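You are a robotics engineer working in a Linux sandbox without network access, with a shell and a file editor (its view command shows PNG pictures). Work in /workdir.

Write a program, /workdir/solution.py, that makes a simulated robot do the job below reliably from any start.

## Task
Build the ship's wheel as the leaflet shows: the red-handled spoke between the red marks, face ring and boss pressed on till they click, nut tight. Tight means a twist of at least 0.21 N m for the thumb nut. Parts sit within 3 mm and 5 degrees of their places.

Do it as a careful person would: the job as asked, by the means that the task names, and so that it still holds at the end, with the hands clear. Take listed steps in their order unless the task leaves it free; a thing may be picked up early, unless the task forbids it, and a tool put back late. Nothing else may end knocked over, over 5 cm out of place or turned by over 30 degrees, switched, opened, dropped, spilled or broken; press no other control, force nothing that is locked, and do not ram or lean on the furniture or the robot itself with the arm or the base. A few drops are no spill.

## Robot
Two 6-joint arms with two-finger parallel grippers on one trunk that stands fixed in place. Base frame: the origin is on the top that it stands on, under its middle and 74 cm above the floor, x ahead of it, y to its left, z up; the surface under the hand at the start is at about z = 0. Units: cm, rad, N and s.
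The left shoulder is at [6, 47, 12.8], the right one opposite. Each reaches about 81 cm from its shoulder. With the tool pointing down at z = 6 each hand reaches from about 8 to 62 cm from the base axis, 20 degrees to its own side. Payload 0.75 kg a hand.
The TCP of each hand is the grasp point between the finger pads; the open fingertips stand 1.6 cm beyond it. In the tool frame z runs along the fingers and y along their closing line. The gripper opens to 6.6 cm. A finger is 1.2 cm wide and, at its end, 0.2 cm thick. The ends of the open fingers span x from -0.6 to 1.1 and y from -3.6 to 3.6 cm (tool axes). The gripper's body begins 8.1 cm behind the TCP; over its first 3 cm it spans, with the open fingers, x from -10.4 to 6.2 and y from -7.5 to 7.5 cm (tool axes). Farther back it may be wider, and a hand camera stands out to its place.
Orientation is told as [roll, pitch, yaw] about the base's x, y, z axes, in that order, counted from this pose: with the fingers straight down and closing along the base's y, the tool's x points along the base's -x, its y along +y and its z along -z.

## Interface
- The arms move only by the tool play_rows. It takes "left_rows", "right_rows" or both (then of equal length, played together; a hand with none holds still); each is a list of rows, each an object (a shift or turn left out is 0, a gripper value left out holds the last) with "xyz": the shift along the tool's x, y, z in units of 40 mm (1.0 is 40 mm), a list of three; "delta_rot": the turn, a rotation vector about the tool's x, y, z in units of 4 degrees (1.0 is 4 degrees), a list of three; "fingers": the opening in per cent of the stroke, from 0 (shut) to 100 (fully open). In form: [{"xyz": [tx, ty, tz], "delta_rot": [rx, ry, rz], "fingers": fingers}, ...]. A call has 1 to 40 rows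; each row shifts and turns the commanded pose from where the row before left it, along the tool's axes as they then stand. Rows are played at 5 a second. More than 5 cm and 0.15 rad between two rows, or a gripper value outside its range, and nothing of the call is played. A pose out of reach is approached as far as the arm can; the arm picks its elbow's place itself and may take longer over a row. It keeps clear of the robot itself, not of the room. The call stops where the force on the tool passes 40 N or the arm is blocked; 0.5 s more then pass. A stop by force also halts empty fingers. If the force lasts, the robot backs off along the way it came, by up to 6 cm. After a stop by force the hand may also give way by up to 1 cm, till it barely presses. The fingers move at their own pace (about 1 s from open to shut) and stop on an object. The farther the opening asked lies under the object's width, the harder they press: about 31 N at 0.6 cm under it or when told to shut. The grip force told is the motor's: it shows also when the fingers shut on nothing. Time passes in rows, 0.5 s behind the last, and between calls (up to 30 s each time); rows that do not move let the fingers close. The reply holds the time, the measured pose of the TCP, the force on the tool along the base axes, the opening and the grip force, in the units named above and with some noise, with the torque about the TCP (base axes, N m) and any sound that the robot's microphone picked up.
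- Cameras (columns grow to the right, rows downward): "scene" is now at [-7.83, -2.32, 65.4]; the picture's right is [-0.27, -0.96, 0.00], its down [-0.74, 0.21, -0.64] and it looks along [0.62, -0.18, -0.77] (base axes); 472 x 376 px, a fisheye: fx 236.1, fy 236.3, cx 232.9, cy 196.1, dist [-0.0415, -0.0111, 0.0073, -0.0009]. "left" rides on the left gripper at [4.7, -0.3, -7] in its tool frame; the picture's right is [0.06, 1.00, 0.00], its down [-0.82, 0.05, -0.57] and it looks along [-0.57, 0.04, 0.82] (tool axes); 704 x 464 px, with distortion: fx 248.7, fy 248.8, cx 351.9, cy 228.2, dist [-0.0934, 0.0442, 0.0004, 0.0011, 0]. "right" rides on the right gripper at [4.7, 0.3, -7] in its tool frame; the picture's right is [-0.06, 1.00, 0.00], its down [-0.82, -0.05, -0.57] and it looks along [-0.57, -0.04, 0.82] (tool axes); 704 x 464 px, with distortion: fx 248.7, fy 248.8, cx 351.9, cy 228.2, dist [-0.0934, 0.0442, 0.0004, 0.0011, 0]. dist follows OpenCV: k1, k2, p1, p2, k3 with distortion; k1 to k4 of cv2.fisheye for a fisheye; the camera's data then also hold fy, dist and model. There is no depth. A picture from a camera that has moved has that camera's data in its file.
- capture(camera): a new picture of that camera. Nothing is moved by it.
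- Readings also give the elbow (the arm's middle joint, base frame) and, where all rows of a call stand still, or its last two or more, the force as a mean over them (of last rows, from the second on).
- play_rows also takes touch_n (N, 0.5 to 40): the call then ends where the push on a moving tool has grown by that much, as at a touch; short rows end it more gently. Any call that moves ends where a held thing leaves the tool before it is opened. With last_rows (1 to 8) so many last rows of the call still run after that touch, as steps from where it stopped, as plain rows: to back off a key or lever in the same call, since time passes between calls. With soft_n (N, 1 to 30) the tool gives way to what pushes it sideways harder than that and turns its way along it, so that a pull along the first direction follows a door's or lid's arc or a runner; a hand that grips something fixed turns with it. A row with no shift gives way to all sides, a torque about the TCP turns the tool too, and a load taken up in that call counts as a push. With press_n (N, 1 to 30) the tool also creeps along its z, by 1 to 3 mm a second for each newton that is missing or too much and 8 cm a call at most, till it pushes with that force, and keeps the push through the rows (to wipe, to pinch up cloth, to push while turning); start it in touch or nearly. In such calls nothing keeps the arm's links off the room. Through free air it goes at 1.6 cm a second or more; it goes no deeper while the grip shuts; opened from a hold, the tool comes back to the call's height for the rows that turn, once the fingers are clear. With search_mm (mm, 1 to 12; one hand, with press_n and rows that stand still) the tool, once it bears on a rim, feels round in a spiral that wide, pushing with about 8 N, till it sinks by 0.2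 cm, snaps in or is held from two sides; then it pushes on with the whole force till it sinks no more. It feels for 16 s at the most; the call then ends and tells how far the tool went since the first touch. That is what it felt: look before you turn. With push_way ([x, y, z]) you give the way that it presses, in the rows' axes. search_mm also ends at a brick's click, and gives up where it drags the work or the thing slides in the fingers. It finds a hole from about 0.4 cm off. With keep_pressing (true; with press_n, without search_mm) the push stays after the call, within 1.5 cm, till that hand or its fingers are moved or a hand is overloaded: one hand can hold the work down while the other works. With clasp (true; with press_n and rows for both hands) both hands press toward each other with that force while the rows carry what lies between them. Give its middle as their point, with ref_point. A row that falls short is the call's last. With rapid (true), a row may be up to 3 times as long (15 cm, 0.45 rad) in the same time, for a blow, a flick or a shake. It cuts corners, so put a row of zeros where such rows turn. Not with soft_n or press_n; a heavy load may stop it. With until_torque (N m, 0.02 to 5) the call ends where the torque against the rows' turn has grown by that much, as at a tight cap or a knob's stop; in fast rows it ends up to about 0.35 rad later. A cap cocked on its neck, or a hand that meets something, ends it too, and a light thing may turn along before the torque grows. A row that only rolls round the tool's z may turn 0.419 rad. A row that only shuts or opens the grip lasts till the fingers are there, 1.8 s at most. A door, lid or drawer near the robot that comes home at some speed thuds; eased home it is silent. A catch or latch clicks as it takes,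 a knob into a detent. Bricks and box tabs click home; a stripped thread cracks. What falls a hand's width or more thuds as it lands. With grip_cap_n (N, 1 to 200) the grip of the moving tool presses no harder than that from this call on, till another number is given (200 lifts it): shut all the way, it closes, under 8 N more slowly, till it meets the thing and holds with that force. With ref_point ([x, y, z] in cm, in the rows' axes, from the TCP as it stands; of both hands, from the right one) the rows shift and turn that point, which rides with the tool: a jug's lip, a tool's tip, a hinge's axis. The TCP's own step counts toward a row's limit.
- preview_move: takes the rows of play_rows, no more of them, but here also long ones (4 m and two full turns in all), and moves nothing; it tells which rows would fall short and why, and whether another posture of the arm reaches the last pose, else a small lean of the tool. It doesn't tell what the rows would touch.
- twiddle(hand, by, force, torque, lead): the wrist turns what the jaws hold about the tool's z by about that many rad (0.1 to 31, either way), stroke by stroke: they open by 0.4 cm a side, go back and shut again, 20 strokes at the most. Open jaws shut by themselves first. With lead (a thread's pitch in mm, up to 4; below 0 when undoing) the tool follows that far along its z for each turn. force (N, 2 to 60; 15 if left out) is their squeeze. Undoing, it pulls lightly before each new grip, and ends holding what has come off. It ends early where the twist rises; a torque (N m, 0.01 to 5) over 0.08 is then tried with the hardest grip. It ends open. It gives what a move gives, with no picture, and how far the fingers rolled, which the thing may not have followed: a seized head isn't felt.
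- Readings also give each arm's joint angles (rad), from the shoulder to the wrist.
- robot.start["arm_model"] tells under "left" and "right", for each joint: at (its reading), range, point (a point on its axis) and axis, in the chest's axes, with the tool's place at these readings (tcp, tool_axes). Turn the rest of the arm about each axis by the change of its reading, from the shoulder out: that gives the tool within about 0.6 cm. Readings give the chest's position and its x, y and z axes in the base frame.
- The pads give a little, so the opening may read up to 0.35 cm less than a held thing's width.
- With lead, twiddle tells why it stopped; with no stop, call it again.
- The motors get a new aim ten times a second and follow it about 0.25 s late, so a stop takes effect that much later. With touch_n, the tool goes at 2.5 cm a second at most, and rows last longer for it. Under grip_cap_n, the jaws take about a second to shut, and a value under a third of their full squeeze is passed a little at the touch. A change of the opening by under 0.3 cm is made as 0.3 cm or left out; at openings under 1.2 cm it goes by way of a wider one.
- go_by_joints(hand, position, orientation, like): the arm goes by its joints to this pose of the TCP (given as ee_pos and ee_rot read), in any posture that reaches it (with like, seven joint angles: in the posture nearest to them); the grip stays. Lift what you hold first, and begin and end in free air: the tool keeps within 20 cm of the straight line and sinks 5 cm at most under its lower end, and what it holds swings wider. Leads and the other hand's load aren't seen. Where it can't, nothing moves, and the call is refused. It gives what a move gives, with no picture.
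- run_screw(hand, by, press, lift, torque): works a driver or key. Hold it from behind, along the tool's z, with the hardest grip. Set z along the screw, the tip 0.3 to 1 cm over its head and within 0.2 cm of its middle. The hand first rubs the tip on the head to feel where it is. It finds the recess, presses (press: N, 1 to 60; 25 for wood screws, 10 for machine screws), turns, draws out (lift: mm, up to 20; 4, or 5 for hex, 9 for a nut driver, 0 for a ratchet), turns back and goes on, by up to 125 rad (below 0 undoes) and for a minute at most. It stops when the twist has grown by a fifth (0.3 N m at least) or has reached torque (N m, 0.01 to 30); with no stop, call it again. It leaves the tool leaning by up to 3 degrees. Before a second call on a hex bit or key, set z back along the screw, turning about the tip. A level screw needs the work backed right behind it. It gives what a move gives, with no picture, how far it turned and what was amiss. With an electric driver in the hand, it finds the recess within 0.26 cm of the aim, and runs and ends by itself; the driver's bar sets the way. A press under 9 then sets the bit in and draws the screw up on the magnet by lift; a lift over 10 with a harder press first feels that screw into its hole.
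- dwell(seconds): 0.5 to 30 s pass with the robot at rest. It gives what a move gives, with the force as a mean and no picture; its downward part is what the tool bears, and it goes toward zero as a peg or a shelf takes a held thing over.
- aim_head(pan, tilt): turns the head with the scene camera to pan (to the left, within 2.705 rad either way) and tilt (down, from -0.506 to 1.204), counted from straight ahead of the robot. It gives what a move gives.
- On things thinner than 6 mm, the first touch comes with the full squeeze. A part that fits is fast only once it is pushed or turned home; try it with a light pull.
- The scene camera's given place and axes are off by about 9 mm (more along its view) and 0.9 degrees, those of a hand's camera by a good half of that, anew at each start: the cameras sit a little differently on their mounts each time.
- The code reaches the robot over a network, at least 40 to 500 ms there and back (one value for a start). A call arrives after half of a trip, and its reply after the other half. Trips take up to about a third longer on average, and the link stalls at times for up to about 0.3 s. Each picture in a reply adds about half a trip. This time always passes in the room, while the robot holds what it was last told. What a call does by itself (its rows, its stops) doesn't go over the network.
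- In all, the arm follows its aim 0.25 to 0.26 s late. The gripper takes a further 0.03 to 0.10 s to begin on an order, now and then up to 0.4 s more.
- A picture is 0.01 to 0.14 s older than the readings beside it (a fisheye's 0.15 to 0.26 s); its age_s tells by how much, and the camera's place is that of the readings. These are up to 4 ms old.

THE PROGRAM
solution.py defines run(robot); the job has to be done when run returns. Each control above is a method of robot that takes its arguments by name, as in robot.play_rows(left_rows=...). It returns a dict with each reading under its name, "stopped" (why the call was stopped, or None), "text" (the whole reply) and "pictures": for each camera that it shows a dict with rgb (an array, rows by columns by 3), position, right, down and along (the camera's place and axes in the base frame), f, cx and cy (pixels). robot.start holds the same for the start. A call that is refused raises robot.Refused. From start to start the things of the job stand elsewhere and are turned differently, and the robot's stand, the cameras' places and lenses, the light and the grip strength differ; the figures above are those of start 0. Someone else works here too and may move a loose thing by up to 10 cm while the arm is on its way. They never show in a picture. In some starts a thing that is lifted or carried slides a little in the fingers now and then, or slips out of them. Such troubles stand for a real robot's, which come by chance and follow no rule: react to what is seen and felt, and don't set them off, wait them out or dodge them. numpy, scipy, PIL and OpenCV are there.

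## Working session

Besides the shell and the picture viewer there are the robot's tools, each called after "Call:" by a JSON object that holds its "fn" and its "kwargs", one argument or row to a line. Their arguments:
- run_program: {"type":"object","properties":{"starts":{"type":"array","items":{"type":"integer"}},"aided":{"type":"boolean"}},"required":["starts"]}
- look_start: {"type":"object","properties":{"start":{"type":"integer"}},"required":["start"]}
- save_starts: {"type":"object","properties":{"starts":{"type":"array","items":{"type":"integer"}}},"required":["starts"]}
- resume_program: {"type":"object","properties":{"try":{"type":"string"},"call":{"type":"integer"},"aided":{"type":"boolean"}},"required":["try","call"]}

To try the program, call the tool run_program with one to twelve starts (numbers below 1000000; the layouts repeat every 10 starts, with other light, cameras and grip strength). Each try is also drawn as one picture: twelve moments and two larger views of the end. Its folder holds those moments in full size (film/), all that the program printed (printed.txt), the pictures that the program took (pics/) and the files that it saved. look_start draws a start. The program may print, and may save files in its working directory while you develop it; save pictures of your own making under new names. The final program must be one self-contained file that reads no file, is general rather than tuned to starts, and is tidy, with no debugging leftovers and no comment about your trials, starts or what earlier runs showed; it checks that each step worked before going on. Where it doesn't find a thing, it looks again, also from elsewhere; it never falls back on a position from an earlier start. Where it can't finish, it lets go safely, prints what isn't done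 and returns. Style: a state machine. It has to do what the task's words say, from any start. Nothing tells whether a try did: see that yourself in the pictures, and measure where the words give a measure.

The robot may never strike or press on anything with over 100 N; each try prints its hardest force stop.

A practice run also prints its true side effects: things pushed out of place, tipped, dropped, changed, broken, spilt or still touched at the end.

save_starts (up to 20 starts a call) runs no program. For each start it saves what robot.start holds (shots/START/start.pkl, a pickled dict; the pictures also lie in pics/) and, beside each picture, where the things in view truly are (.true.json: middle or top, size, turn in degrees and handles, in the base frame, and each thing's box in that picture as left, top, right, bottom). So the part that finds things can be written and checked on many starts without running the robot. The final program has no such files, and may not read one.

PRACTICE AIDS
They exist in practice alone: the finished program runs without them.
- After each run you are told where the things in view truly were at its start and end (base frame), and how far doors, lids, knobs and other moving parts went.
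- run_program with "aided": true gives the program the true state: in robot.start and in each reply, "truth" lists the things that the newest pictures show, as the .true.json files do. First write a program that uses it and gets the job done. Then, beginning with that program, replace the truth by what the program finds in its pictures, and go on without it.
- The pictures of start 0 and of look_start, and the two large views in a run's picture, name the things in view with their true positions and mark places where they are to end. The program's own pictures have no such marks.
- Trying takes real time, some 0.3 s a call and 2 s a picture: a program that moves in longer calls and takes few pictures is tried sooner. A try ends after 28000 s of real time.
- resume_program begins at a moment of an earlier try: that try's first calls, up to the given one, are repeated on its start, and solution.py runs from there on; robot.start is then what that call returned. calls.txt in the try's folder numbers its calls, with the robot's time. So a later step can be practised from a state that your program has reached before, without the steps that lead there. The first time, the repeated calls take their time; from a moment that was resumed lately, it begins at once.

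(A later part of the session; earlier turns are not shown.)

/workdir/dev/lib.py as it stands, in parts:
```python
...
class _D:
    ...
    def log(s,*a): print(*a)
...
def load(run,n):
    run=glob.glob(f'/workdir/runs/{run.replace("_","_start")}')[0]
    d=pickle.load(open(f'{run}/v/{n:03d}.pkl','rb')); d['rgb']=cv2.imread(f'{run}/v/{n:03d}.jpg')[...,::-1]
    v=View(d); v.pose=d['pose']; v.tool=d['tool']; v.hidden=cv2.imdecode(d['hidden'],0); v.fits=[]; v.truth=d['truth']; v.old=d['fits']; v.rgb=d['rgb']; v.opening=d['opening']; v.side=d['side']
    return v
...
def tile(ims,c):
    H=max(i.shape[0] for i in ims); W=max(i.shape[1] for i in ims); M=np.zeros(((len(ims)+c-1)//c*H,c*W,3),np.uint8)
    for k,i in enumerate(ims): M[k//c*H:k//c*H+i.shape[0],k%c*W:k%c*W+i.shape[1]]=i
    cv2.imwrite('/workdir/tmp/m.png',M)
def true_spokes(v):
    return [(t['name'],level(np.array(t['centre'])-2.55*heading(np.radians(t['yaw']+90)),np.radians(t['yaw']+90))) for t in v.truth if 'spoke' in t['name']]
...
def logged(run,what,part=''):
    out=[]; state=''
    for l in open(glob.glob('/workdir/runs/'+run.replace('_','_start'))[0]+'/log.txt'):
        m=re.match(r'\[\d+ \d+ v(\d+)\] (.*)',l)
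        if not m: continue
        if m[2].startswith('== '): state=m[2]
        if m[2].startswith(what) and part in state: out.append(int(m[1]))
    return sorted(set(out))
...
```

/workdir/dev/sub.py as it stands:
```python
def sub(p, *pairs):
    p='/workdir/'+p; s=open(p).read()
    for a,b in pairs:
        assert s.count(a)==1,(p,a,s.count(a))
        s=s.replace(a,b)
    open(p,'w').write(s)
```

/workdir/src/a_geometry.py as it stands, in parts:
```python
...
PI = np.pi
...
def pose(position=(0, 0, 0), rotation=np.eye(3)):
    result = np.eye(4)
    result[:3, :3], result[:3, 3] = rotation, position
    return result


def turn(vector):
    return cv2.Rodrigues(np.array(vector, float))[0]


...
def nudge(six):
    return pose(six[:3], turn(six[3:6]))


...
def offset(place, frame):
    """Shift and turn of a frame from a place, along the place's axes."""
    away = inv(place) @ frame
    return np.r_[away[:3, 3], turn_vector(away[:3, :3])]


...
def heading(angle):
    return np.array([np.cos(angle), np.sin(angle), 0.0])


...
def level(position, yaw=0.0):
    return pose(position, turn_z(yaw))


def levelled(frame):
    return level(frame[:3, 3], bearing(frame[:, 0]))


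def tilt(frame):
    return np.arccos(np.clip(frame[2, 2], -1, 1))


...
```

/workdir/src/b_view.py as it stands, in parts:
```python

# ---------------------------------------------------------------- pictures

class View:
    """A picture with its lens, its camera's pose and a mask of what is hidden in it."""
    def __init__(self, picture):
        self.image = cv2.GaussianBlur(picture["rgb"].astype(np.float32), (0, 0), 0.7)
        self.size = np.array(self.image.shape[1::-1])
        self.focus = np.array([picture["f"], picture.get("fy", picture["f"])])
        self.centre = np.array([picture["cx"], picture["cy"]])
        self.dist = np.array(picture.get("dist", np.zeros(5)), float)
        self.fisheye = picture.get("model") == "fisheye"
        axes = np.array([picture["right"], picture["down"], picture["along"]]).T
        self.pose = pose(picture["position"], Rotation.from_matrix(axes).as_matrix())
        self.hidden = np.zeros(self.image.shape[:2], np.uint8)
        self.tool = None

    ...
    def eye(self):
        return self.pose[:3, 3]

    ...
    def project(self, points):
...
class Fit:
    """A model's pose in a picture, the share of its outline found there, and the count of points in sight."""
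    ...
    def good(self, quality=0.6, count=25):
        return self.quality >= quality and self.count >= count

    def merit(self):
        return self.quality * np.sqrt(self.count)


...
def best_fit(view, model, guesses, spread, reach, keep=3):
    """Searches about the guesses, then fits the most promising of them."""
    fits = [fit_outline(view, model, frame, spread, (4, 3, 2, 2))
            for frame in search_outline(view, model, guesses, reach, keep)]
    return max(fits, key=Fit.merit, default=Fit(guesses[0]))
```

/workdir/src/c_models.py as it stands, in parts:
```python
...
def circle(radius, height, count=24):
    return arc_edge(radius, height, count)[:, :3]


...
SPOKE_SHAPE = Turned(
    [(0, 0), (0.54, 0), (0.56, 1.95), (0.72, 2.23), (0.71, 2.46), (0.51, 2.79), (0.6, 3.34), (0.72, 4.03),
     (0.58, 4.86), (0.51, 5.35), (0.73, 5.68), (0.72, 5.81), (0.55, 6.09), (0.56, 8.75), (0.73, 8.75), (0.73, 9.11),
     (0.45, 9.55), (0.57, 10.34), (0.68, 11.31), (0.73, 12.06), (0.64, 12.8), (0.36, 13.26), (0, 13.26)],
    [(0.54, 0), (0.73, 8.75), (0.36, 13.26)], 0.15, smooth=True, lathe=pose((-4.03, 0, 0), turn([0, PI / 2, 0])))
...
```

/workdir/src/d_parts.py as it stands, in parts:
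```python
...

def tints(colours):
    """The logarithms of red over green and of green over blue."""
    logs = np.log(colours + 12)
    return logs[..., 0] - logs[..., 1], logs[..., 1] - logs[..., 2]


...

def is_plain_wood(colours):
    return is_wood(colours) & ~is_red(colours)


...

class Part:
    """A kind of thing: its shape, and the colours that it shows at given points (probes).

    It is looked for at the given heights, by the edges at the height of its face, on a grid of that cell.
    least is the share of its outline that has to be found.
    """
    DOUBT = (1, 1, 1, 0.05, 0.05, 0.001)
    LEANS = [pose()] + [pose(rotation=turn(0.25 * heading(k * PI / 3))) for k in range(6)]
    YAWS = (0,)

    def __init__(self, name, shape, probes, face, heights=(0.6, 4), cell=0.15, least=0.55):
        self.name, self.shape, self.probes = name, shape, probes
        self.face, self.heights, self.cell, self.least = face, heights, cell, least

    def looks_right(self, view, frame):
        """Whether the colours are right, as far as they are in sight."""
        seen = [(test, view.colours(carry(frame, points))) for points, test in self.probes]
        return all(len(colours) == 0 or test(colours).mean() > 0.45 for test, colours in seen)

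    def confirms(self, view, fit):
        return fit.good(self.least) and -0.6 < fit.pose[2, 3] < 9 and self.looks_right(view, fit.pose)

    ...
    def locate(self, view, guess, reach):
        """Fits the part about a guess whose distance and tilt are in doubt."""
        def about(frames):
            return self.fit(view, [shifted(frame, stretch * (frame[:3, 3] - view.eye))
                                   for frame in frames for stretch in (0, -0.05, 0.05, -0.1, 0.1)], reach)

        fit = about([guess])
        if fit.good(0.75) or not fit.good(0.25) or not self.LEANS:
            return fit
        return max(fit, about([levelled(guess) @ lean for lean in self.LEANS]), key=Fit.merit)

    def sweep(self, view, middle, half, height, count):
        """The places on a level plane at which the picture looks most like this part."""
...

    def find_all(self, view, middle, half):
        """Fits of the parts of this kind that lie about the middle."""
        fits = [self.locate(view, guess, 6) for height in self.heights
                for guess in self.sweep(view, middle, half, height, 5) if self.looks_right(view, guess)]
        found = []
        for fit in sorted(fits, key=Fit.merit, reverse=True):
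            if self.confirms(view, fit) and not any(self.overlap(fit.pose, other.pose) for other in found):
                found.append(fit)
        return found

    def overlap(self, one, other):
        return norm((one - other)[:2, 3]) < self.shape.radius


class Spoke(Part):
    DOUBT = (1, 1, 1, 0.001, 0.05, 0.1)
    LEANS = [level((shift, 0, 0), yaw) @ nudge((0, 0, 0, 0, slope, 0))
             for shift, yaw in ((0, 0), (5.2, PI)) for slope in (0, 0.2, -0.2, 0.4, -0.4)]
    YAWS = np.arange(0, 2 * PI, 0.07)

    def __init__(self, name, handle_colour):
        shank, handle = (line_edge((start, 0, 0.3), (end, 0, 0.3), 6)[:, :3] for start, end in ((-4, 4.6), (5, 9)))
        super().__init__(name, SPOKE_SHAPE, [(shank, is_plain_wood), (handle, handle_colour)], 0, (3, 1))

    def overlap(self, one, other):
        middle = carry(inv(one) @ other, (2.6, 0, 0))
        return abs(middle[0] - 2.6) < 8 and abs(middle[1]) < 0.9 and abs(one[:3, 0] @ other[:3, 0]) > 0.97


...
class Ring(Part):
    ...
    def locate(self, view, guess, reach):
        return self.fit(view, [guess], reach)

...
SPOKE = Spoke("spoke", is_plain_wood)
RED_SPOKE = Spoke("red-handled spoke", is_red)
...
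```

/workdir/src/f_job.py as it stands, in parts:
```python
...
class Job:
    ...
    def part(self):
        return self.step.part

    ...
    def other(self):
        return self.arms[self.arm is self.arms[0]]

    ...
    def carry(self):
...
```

View /workdir/tmp/m.png

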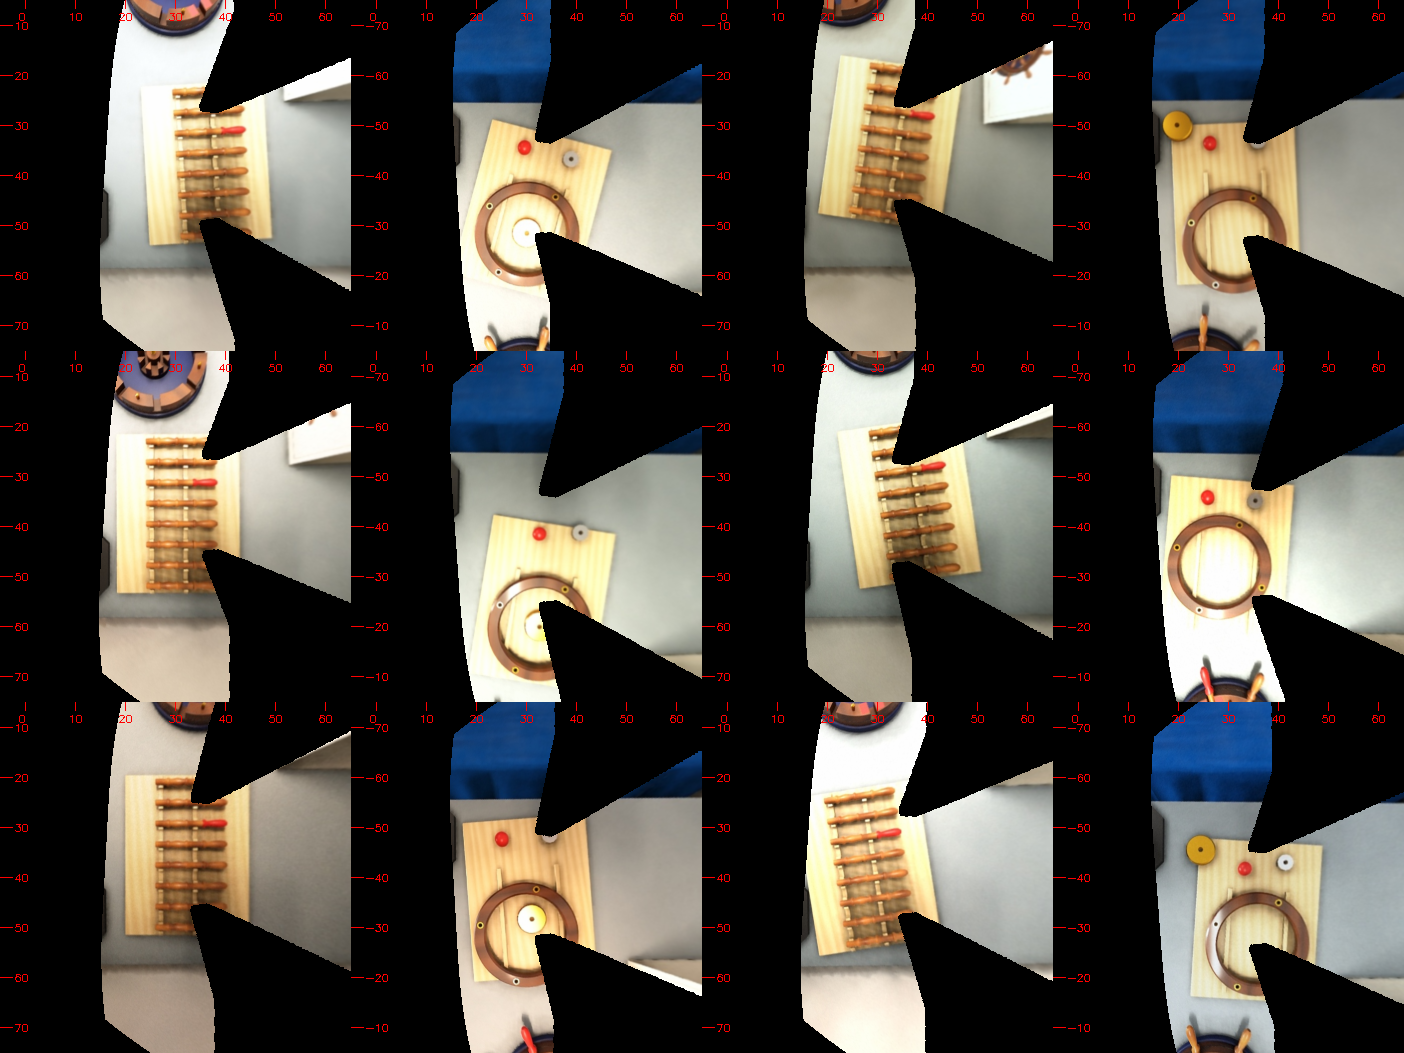

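```bash
cd /workdir; cp -r src tmp/src_v2; cat dev/sub.py; python3 - <<'E'
exec(open('/workdir/dev/sub.py').read())
d=open('src/d_parts.py').read()
a=d.index('def tints(colours)'); b=d.index('class Part:')
d=d[:a]+d[b:]
open('src/d_parts.py','w').write(d)
sub('src/b_view.py',
('''# ---------------------------------------------------------------- pictures

''','''# ---------------------------------------------------------------- colours

def tints(colours):
    """The logarithms of red over green and of green over blue."""
    logs = np.log(colours + 12)
    return logs[..., 0] - logs[..., 1], logs[..., 1] - logs[..., 2]


def is_glaring(colours):
    return colours[..., 0] > 240


def is_red(colours):
    red, yellow = tints(colours)
    return red - yellow > np.where(is_glaring(colours), 0.15, np.where(red > 0.5, 0.45, np.inf))


def is_dark_wood(colours):
    return tints(colours)[0] > 0.17


def is_spoke_wood(colours):
    """Redder than the pale wood of the rack or, in a glare, yellower."""
    red, yellow = tints(colours)
    return ((red > 0.33) | (is_glaring(colours) & (yellow > 0.34))) & ~is_red(colours)


def is_blue(colours):
    return tints(colours)[1] < -0.1


def is_brass(colours):
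    return (tints(colours)[1] > 0.42) | is_glaring(colours)


def is_grey(colours):
    return np.hypot(*tints(colours)) < 0.25


def without_cast(image):
    """Takes the camera's colour cast out of a picture, going by what is nearly grey in it."""
    colours = image[::4, ::4].reshape(-1, 3)
    grey = colours[is_grey(colours) & (colours.min(1) > 70) & (colours.max(1) < 240)]
    return image * np.median(grey[:, :1] / grey, axis=0) if len(grey) > 100 else image


# ---------------------------------------------------------------- pictures

'''),
('''cv2.GaussianBlur(picture["rgb"].astype(np.float32), (0, 0), 0.7)''','''without_cast(cv2.GaussianBlur(picture["rgb"].astype(np.float32), (0, 0), 0.7))'''))
s=open('src/d_parts.py').read().replace('is_plain_wood','is_spoke_wood').replace('is_wood','is_dark_wood'); open('src/d_parts.py','w').write(s)
sub('src/d_parts.py',
('''        fit = about([guess])
        if fit.good(0.75) or not fit.good(0.25) or not self.LEANS:
            return fit
        return max(fit, about([levelled(guess) @ lean for lean in self.LEANS]), key=Fit.merit)
''','''        fit = max((about([guess @ side]) for side in self.SIDES), key=Fit.merit)
        if fit.good(0.75) or not fit.good(0.25) or not self.LEANS:
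            return fit
        leaning = about([levelled(guess) @ side @ lean for side in self.SIDES for lean in self.LEANS])
        return leaning if leaning.merit() > 1.1 * fit.merit() else fit
'''),
('''    LEANS = [pose()] + [pose(rotation=turn(0.25 * heading(k * PI / 3))) for k in range(6)]
''','''    SIDES = [pose()]
    LEANS = [pose()] + [pose(rotation=turn(0.25 * heading(k * PI / 3))) for k in range(6)]
'''),
('''    def find_all(self, view, middle, half):
        """Fits of the parts of this kind that lie about the middle."""
        fits = [self.locate(view, guess, 6) for height in self.heights
                for guess in self.sweep(view, middle, half, height, 5) if self.looks_right(view, guess)]
        found = []
        for fit in sorted(fits, key=Fit.merit, reverse=True):
            if self.confirms(view, fit) and not any(self.overlap(fit.pose, other.pose) for other in found):
                found.append(fit)
        return found
''','''    def find_all(self, view, middle, half, wanted):
        """Fits of the parts of this kind that lie about the middle, in places that are wanted."""
        fits = []
        for height in self.heights:
            guesses = []
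            for guess in self.sweep(view, middle, half, height, 40):
                if (len(guesses) < 4 and wanted(guess) and self.looks_right(view, guess)
                        and not any(self.overlap(guess, other) for other in guesses)):
                    guesses.append(guess)
            fits += [fit for fit in (self.locate(view, guess, 6) for guess in guesses)
                     if self.confirms(view, fit) and wanted(fit.pose)]
            if any(fit.good(0.75) for fit in fits):
                break
        return fits
'''),
('''    LEANS = [level((shift, 0, 0), yaw) @ nudge((0, 0, 0, 0, slope, 0))
             for shift, yaw in ((0, 0), (5.2, PI)) for slope in (0, 0.2, -0.2, 0.4, -0.4)]
''','''    SIDES = [pose(), level((5.2, 0, 0), PI)]
    LEANS = [nudge((0, 0, 0, 0, slope, 0)) for slope in (0, 0.2, -0.2, 0.4, -0.4)]
'''),
('''(handle, handle_colour)], 0, (3, 1))''','''(handle, handle_colour)], 0, (2.3, 0.9, 4))'''),
)
E
cat > dev/bench_find.py <<'E'
exec(open('/workdir/dev/lib.py').read())
import sys
for run in sys.argv[1:]:
    far=logged(run,'found','spoke'); red=logged(run,'found','red-handled'); close=logged(run,'lying','spoke')
    for n in far+close[::3]:
        v=load(run,n); part=RED_SPOKE if n in red or n in logged(run,'lying','red-handled') else SPOKE
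        T=true_spokes(v); mid=v.eye+v.pose[:3,:3]@[0,-.28,1]*(v.eye[2]-2)/-(v.pose[:3,:3]@[0,-.28,1])[2]
        built=[f for _,f in T if f[2,3]>2.5]
        t0=time.time(); fits=part.find_all(v,mid,20 if n in far else 12,lambda f:not any(part.overlap(b,f) for b in built)); dt=time.time()-t0
        out=[]
        for f in fits:
            c=carry(f.pose,(2.6,0,0)); nm,t=min(T,key=lambda t:norm(carry(t[1],(2.6,0,0))[:2]-c[:2])); o=offset(t,f.pose)
            ok=norm(o[:2])<2 and abs(o[5])<.2 and (('red' in nm)==(part is RED_SPOKE))
            out.append(('%d/%d z%+.1f t%d'%(100*f.quality,f.count,o[2],np.degrees(tilt(f.pose))) if ok else 'BAD %d/%d %s'%(100*f.quality,f.count,o.round(1))))
        print(run,n,'far' if n in far else 'close','%.1fs'%dt,len(T)-len(built),' | '.join(out),flush=True)
E
export OMP_NUM_THREADS=1 OPENBLAS_NUM_THREADS=1; (python3 dev/bench_find.py 014_22 014_23 014_24 > tmp/b1.txt &  python3 dev/bench_find.py 014_25 014_26 014_27 > tmp/b2.txt; wait); cat tmp/b1.txt tmp/b2.txt | cut -c1-190
```

```text
def sub(p, *pairs):
    p='/workdir/'+p; s=open(p).read()
    for a,b in pairs:
        assert s.count(a)==1,(p,a,s.count(a))
        s=s.replace(a,b)
    open(p,'w').write(s)
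014_22 15 far 1.3s 8 79/238 z-1.1 t2
014_22 24 far 2.3s 7 84/239 z-0.4 t0 | 71/238 z-0.7 t0 | 82/238 z-0.6 t0 | 74/239 z-0.9 t1
014_22 31 far 2.3s 6 74/238 z-0.8 t1 | 87/238 z-0.5 t0 | 79/239 z-0.5 t0
014_22 37 far 1.8s 5 82/238 z-0.6 t0 | 83/239 z-0.8 t1
014_22 43 far 2.7s 4 77/239 z-0.7 t0
014_22 53 far 2.6s 3 BAD 62/201 [ 5.6  1.3 -0.6  0.   0.  -3.1] | 91/105 z-1.9 t11 | 80/118 z-2.0 t1
014_22 63 far 2.3s 2 88/119 z-1.4 t0 | 91/105 z-2.0 t10
014_22 64 far 1.4s 2 81/231 z-0.4 t10 | 86/230 z-0.9 t0
014_22 72 far 1.6s 1 85/107 z-2.0 t10
014_22 77 far 0.9s 1 76/230 z-0.6 t0
014_22 85 far 1.9s 1 78/105 z-1.9 t10 | BAD 65/99 [ 5.7  1.7 -1.6 -0.  -0.  -3.1]
014_22 90 far 1.1s 1 77/231 z-0.6 t0
014_22 109 far 2.0s 0 
014_22 110 far 2.0s 0 
014_22 111 far 2.1s 0 
014_22 112 far 7.5s 0 
014_22 113 far 6.1s 0 
014_22 114 far 5.7s 0 
014_22 16 close 1.5s 8 83/233 z+0.0 t1 | BAD 77/154 [ 0.5  0.8 -0.1  0.  -0.   0. ] | BAD 56/144 [ 0.5  0.9 -0.1 -0.   0.   0.1]
014_22 32 close 1.5s 6 85/236 z-0.1 t1 | 76/150 z-0.2 t0 | 60/119 z+0.1 t0
014_22 45 close 1.8s 4 80/236 z-0.1 t1 | 77/146 z-0.6 t0
014_22 65 close 0.7s 2 82/234 z+0.0 t1
014_22 86 close 0.5s 1 78/228 z-0.1 t0
014_22 116 close 6.0s 0 
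014_23 15 far 5.6s 8 70/232 z-0.6 t0 | 71/233 z-0.3 t1 | 74/240 z+0.1 t3
014_23 23 far 2.4s 7 74/239 z+0.1 t3 | 75/231 z-0.8 t1 | 80/231 z-1.1 t3 | 65/238 z+0.7 t7
014_23 41 far 2.2s 6 68/233 z-0.4 t1 | 69/229 z-0.7 t1 | 78/221 z-0.9 t2 | 81/170 z-1.4 t0
014_23 50 far 1.5s 5 77/231 z-1.0 t2 | 67/229 z-0.8 t2 | 77/165 z-1.2 t0
014_23 58 far 1.2s 4 72/229 z-0.7 t1 | 86/165 z-1.3 t0
014_23 64 far 1.5s 3 86/142 z-1.2 t0 | 82/109 z-1.3 t1 | 81/99 z-0.5 t10 | 68/116 z-2.0 t11
014_23 65 far 1.3s 3 81/208 z-0.3 t0 | 74/232 z-0.3 t1 | 79/232 z-0.3 t1
014_23 74 far 1.4s 2 72/110 z-1.0 t0 | 79/104 z-0.1 t0 | 62/113 z-1.9 t11
014_23 75 far 1.1s 2 72/233 z-0.4 t1 | 84/232 z-0.4 t0
014_23 85 far 1.0s 1 83/109 z-0.2 t2 | BAD 81/101 [-0.9  1.3  1.3  0.  -0.4  0.2]
014_23 86 far 0.7s 1 81/233 z-0.4 t1
014_23 16 close 1.5s 8 84/237 z-0.0 t1
014_23 42 close 1.6s 6 77/236 z-0.1 t0
014_23 52 close 1.2s 5 75/237 z-0.0 t0 | 62/128 z-0.8 t12
014_23 76 close 1.2s 2 76/237 z-0.1 t1 | 68/122 z-0.2 t0
014_23 88 close 1.8s 1 72/237 z-0.2 t0 | 59/235 z-0.2 t3 | 70/237 z+0.1 t1
014_24 15 far 0.7s 8 75/231 z-1.6 t4
014_24 25 far 1.7s 7 73/230 z-0.5 t0 | 69/207 z-0.5 t0 | 73/231 z-0.4 t1 | 82/230 z-0.4 t2
014_24 31 far 1.6s 6 87/230 z-0.5 t1 | 68/207 z-0.4 t0 | 76/231 z-0.3 t1 | 61/231 z-1.7 t0
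014_24 38 far 1.6s 5 72/207 z-0.4 t0 | 83/230 z-0.4 t2 | 67/231 z-1.8 t1 | 78/190 z-1.0 t0
014_24 45 far 1.8s 4 70/207 z-0.4 t0 | 80/190 z-0.8 t0
014_24 52 far 1.4s 3 80/189 z-1.6 t0
014_24 60 far 1.1s 2 59/231 z-1.6 t1 | 82/184 z-0.2 t0
014_24 67 far 0.7s 1 82/186 z-0.2 t0
014_24 16 close 1.6s 8 82/231 z-0.1 t0 | BAD 72/140 [ 0.9  0.8 -0.4 -0.  -0.  -0. ]
014_24 32 close 1.6s 6 85/237 z-0.1 t0 | 63/136 z+0.0 t1 | 68/132 z-0.0 t2
014_24 47 close 0.9s 4 80/235 z+0.2 t1 | 70/121 z+0.2 t2
014_24 61 close 0.5s 2 80/236 z-0.1 t0
014_25 15 far 5.6s 8 68/238 z-1.0 t2 | 68/238 z-1.0 t2 | 69/238 z-0.9 t2
014_25 19 far 2.2s 8 87/231 z-0.6 t0 | BAD 79/122 [ 0.4  0.7 -0.6 -0.   0.  -0. ]
014_25 27 far 3.1s 7 85/239 z-0.2 t0 | 83/238 z-0.9 t2 | 71/239 z-1.3 t0 | 68/239 z-0.2 t1
014_25 35 far 2.8s 6 84/239 z-0.2 t0 | 78/238 z-0.3 t0 | 67/239 z-0.8 t1
014_25 46 far 2.5s 5 82/239 z-0.3 t0 | 77/238 z-0.2 t1
014_25 55 far 1.9s 4 82/239 z-0.4 t0 | 85/151 z-0.0 t2
014_25 63 far 1.8s 3 87/148 z-0.1 t2
014_25 68 far 3.6s 3 58/206 z-2.6 t0
014_25 69 far 2.0s 3 88/169 z-0.9 t1
014_25 76 far 2.7s 2 72/153 z-0.1 t1 | 81/143 z-1.3 t0 | 73/107 z-0.5 t0 | BAD 79/110 [ 6.4  1.4 -2.6 -0.6  0.1  2.8]
014_25 77 far 1.3s 2 83/167 z-0.8 t1
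014_25 83 far 1.1s 2 90/231 z-0.3 t1
014_25 93 far 2.1s 1 62/150 z-1.1 t0 | BAD 78/114 [ 1.3  1.6 -2.5 -0.  -0.  -0.1]
014_25 103 far 4.0s 1 
014_25 111 far 1.8s 1 75/148 z-0.3 t0 | BAD 71/106 [ 6.6  1.6 -2.9 -0.6  0.1  2.8]
014_25 112 far 1.6s 1 82/164 z-0.9 t1
014_25 122 far 1.8s 1 85/140 z-0.1 t1
014_25 123 far 1.0s 1 83/166 z-1.0 t0
014_25 16 close 2.2s 8 83/232 z-0.1 t0 | BAD 61/156 [ 0.9 -0.6 -1.5  0.  -0.2  0.1]
014_25 29 close 2.2s 7 82/231 z+0.2 t1
014_25 38 close 1.4s 6 85/231 z+0.0 t0 | 81/132 z-0.2 t0 | 84/130 z-0.3 t0 | 73/121 z+0.3 t1
014_25 56 close 1.5s 4 91/237 z-0.0 t0 | 66/148 z-0.5 t0
014_25 78 close 0.6s 2 83/231 z+0.2 t1
014_25 86 close 0.5s 2 76/181 z-0.0 t0
014_25 104 close 5.3s 0 
014_25 125 close 0.7s 1 91/236 z-0.1 t0
014_26 15 far 3.1s 8 69/231 z-2.1 t3 | 72/231 z-2.0 t3 | 66/230 z-0.7 t1
014_26 26 far 8.1s 7 64/231 z-0.4 t0 | 66/231 z-0.5 t1 | 74/231 z-0.3 t0 | 74/186 z-0.3 t0 | 68/231 z-0.6 t2 | 72/231 z-0.3 t0 | 63/231 z-0.4 t0 | 66/231 z-0.3 t0 | 73/231 z-0.4 t0 | 73/186 
014_26 38 far 2.1s 6 65/232 z-2.2 t2 | 69/230 z-0.3 t0 | 76/181 z-0.4 t0
014_26 49 far 2.1s 5 64/233 z-0.2 t1 | 81/185 z-2.7 t0 | BAD 66/198 [ 4.8 -0.4 -1.3  0.3  0.  -3.1] | 79/129 z-2.9 t0
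014_26 57 far 5.3s 4 73/195 z-2.9 t0 | BAD 59/192 [ 4.8 -0.3 -1.2  0.3  0.  -3.1] | 65/117 z-1.2 t0 | 73/196 z-0.5 t0 | 64/117 z-1.3 t0 | 71/196 z-0.4 t0 | BAD 58/192 [ 4.8 -0.3 -1.2  0.3  0
014_26 68 far 1.5s 3 BAD 57/191 [ 4.8 -0.4 -1.4  0.3  0.  -3.1] | 64/114 z-0.6 t0 | 76/113 z-0.5 t0
014_26 73 far 1.6s 3 86/231 z-0.4 t0 | 79/228 z-0.4 t1
014_26 82 far 3.5s 2 66/109 z-0.2 t0 | BAD 70/113 [ 0.   0.7 -2.6 -0.1 -0.4 -0.2] | 62/116 z-1.5 t0 | 70/111 z-0.8 t0 | 66/114 z-0.6 t0
014_26 89 far 0.7s 2 76/229 z-0.9 t4
014_26 98 far 3.1s 1 69/119 z-0.3 t0 | 68/119 z-0.6 t0 | 67/117 z+0.2 t0
014_26 104 far 1.2s 1 
014_26 105 far 3.7s 1 68/121 z-1.6 t0 | BAD 70/107 [-0.2  1.3  2.3  0.  -0.4  0.2] | 68/123 z-1.9 t0 | BAD 64/114 [-0.4  0.3  1.6  0.  -0.4  0.2] | 65/116 z-0.5 t0
014_26 106 far 2.5s 1 71/214 z-0.5 t0 | 57/233 z-1.6 t0 | 72/215 z-0.6 t0
014_26 16 close 1.6s 8 78/233 z+0.2 t1 | BAD 64/136 [ 0.2 -0.1 -0.2 -0.  -0.  -0. ]
014_26 27 close 1.6s 7 77/231 z+0.1 t0 | 70/164 z+0.3 t0 | 68/167 z-0.4 t3
014_26 30 close 1.5s 7 77/231 z+0.1 t0
014_26 51 close 1.5s 5 78/236 z+0.2 t0 | 62/121 z+0.1 t0 | 61/123 z-0.6 t11
014_26 69 close 3.4s 3 62/180 z-0.4 t0 | 57/165 z+0.8 t1
014_26 84 close 0.7s 2 
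014_26 91 close 0.5s 2 81/237 z+0.2 t0
014_26 108 close 2.5s 1 70/235 z+0.1 t0 | 59/237 z-1.2 t2 | 67/233 z+0.3 t1
014_27 15 far 0.7s 8 81/231 z-0.6 t1
014_27 23 far 1.4s 7 79/231 z-0.4 t0 | 78/232 z-0.5 t1 | 68/231 z-0.4 t0 | 75/230 z-0.5 t0
014_27 30 far 1.3s 6 84/232 z-0.6 t0 | 77/231 z-0.5 t0 | 75/230 z-0.5 t0 | 78/232 z-0.6 t0
014_27 39 far 1.2s 5 86/231 z-0.5 t1 | 80/230 z-0.5 t0 | 87/204 z-0.5 t0 | 78/232 z-0.5 t0
014_27 47 far 1.3s 4 80/230 z-0.5 t0 | 76/205 z-0.4 t1 | 76/232 z-0.4 t0
014_27 56 far 1.0s 3 80/230 z-0.5 t0 | 89/204 z-0.5 t0 | 80/182 z-0.5 t0
014_27 67 far 0.9s 2 81/230 z-0.5 t1 | 83/180 z-0.5 t0
014_27 72 far 1.0s 2 90/231 z-0.5 t0
014_27 81 far 0.7s 1 81/187 z-0.5 t0
014_27 16 close 1.7s 8 86/234 z+0.2 t1
014_27 31 close 5.0s 6 69/236 z-0.0 t0 | 73/129 z-0.2 t0 | 72/118 z+0.1 t0 | 59/237 z-1.4 t2 | 57/231 z+0.5 t8 | 73/129 z-0.4 t0 | 72/123 z+0.1 t0 | 69/126 z+0.5 t0
014_27 49 close 1.2s 4 83/236 z+0.1 t1 | 59/110 z-1.2 t23
014_27 68 close 2.2s 2 65/230 z-0.7 t2 | 55/230 z-0.7 t2
014_27 82 close 0.6s 1 78/236 z+0.2 t1
```

```bash
cd /workdir; export OMP_NUM_THREADS=1 OPENBLAS_NUM_THREADS=1; python3 - <<'E'
exec(open('/workdir/dev/lib.py').read())
ims=[]
for run,n in [('014_27',68),('014_27',31),('014_26',69),('014_26',108),('014_23',88),('014_26',49)]:
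    v=load(run,n); T=[f for _,f in true_spokes(v) if f[2,3]<2.5]
    c=min(T,key=lambda f:abs(v.project(carry(f,(2,0,0)))[0]-352))
    if n==49: c=max(T,key=lambda f:f[1,3])
    fit=best_fit(v,SPOKE_SHAPE,[c],(.5,.5,.2,.001,.01,.05),16,1); print(fit.quality,offset(c,fit.pose))
    f=v.fits[-1]; S=2.5; im=cv2.resize((255*(v.rgb[...,::-1]/255.)**.8).astype(np.uint8),None,fx=S,fy=S,interpolation=cv2.INTER_CUBIC)
    for p,g in zip(f[2].astype(float),f[3]): cv2.circle(im,tuple((((p+.5)*S-.5)*16).astype(int)),14,(0,255,0) if g else (255,0,255),-1,cv2.LINE_AA,4)
    x=int(f[2][:,0].mean()*S); ims.append(im[:720,x-120:x+120])
tile(ims,6)
E
```

```text
0.8 [-0.07 -0.06 -0.1   0.   -0.   -0.01]
0.8220338983050848 [ 0.14 -0.11  0.04 -0.    0.01 -0.01]
0.7528735632183908 [-0.11 -0.35 -0.   -0.    0.   -0.01]
0.7033898305084746 [-0.11 -0.31 -0.01 -0.    0.01 -0.01]
0.6962025316455697 [-0.44  0.63 -0.15 -0.    0.    0.  ]
0.6890756302521008 [ 0.03 -0.41 -0.21 -0.   -0.    0.  ]
```

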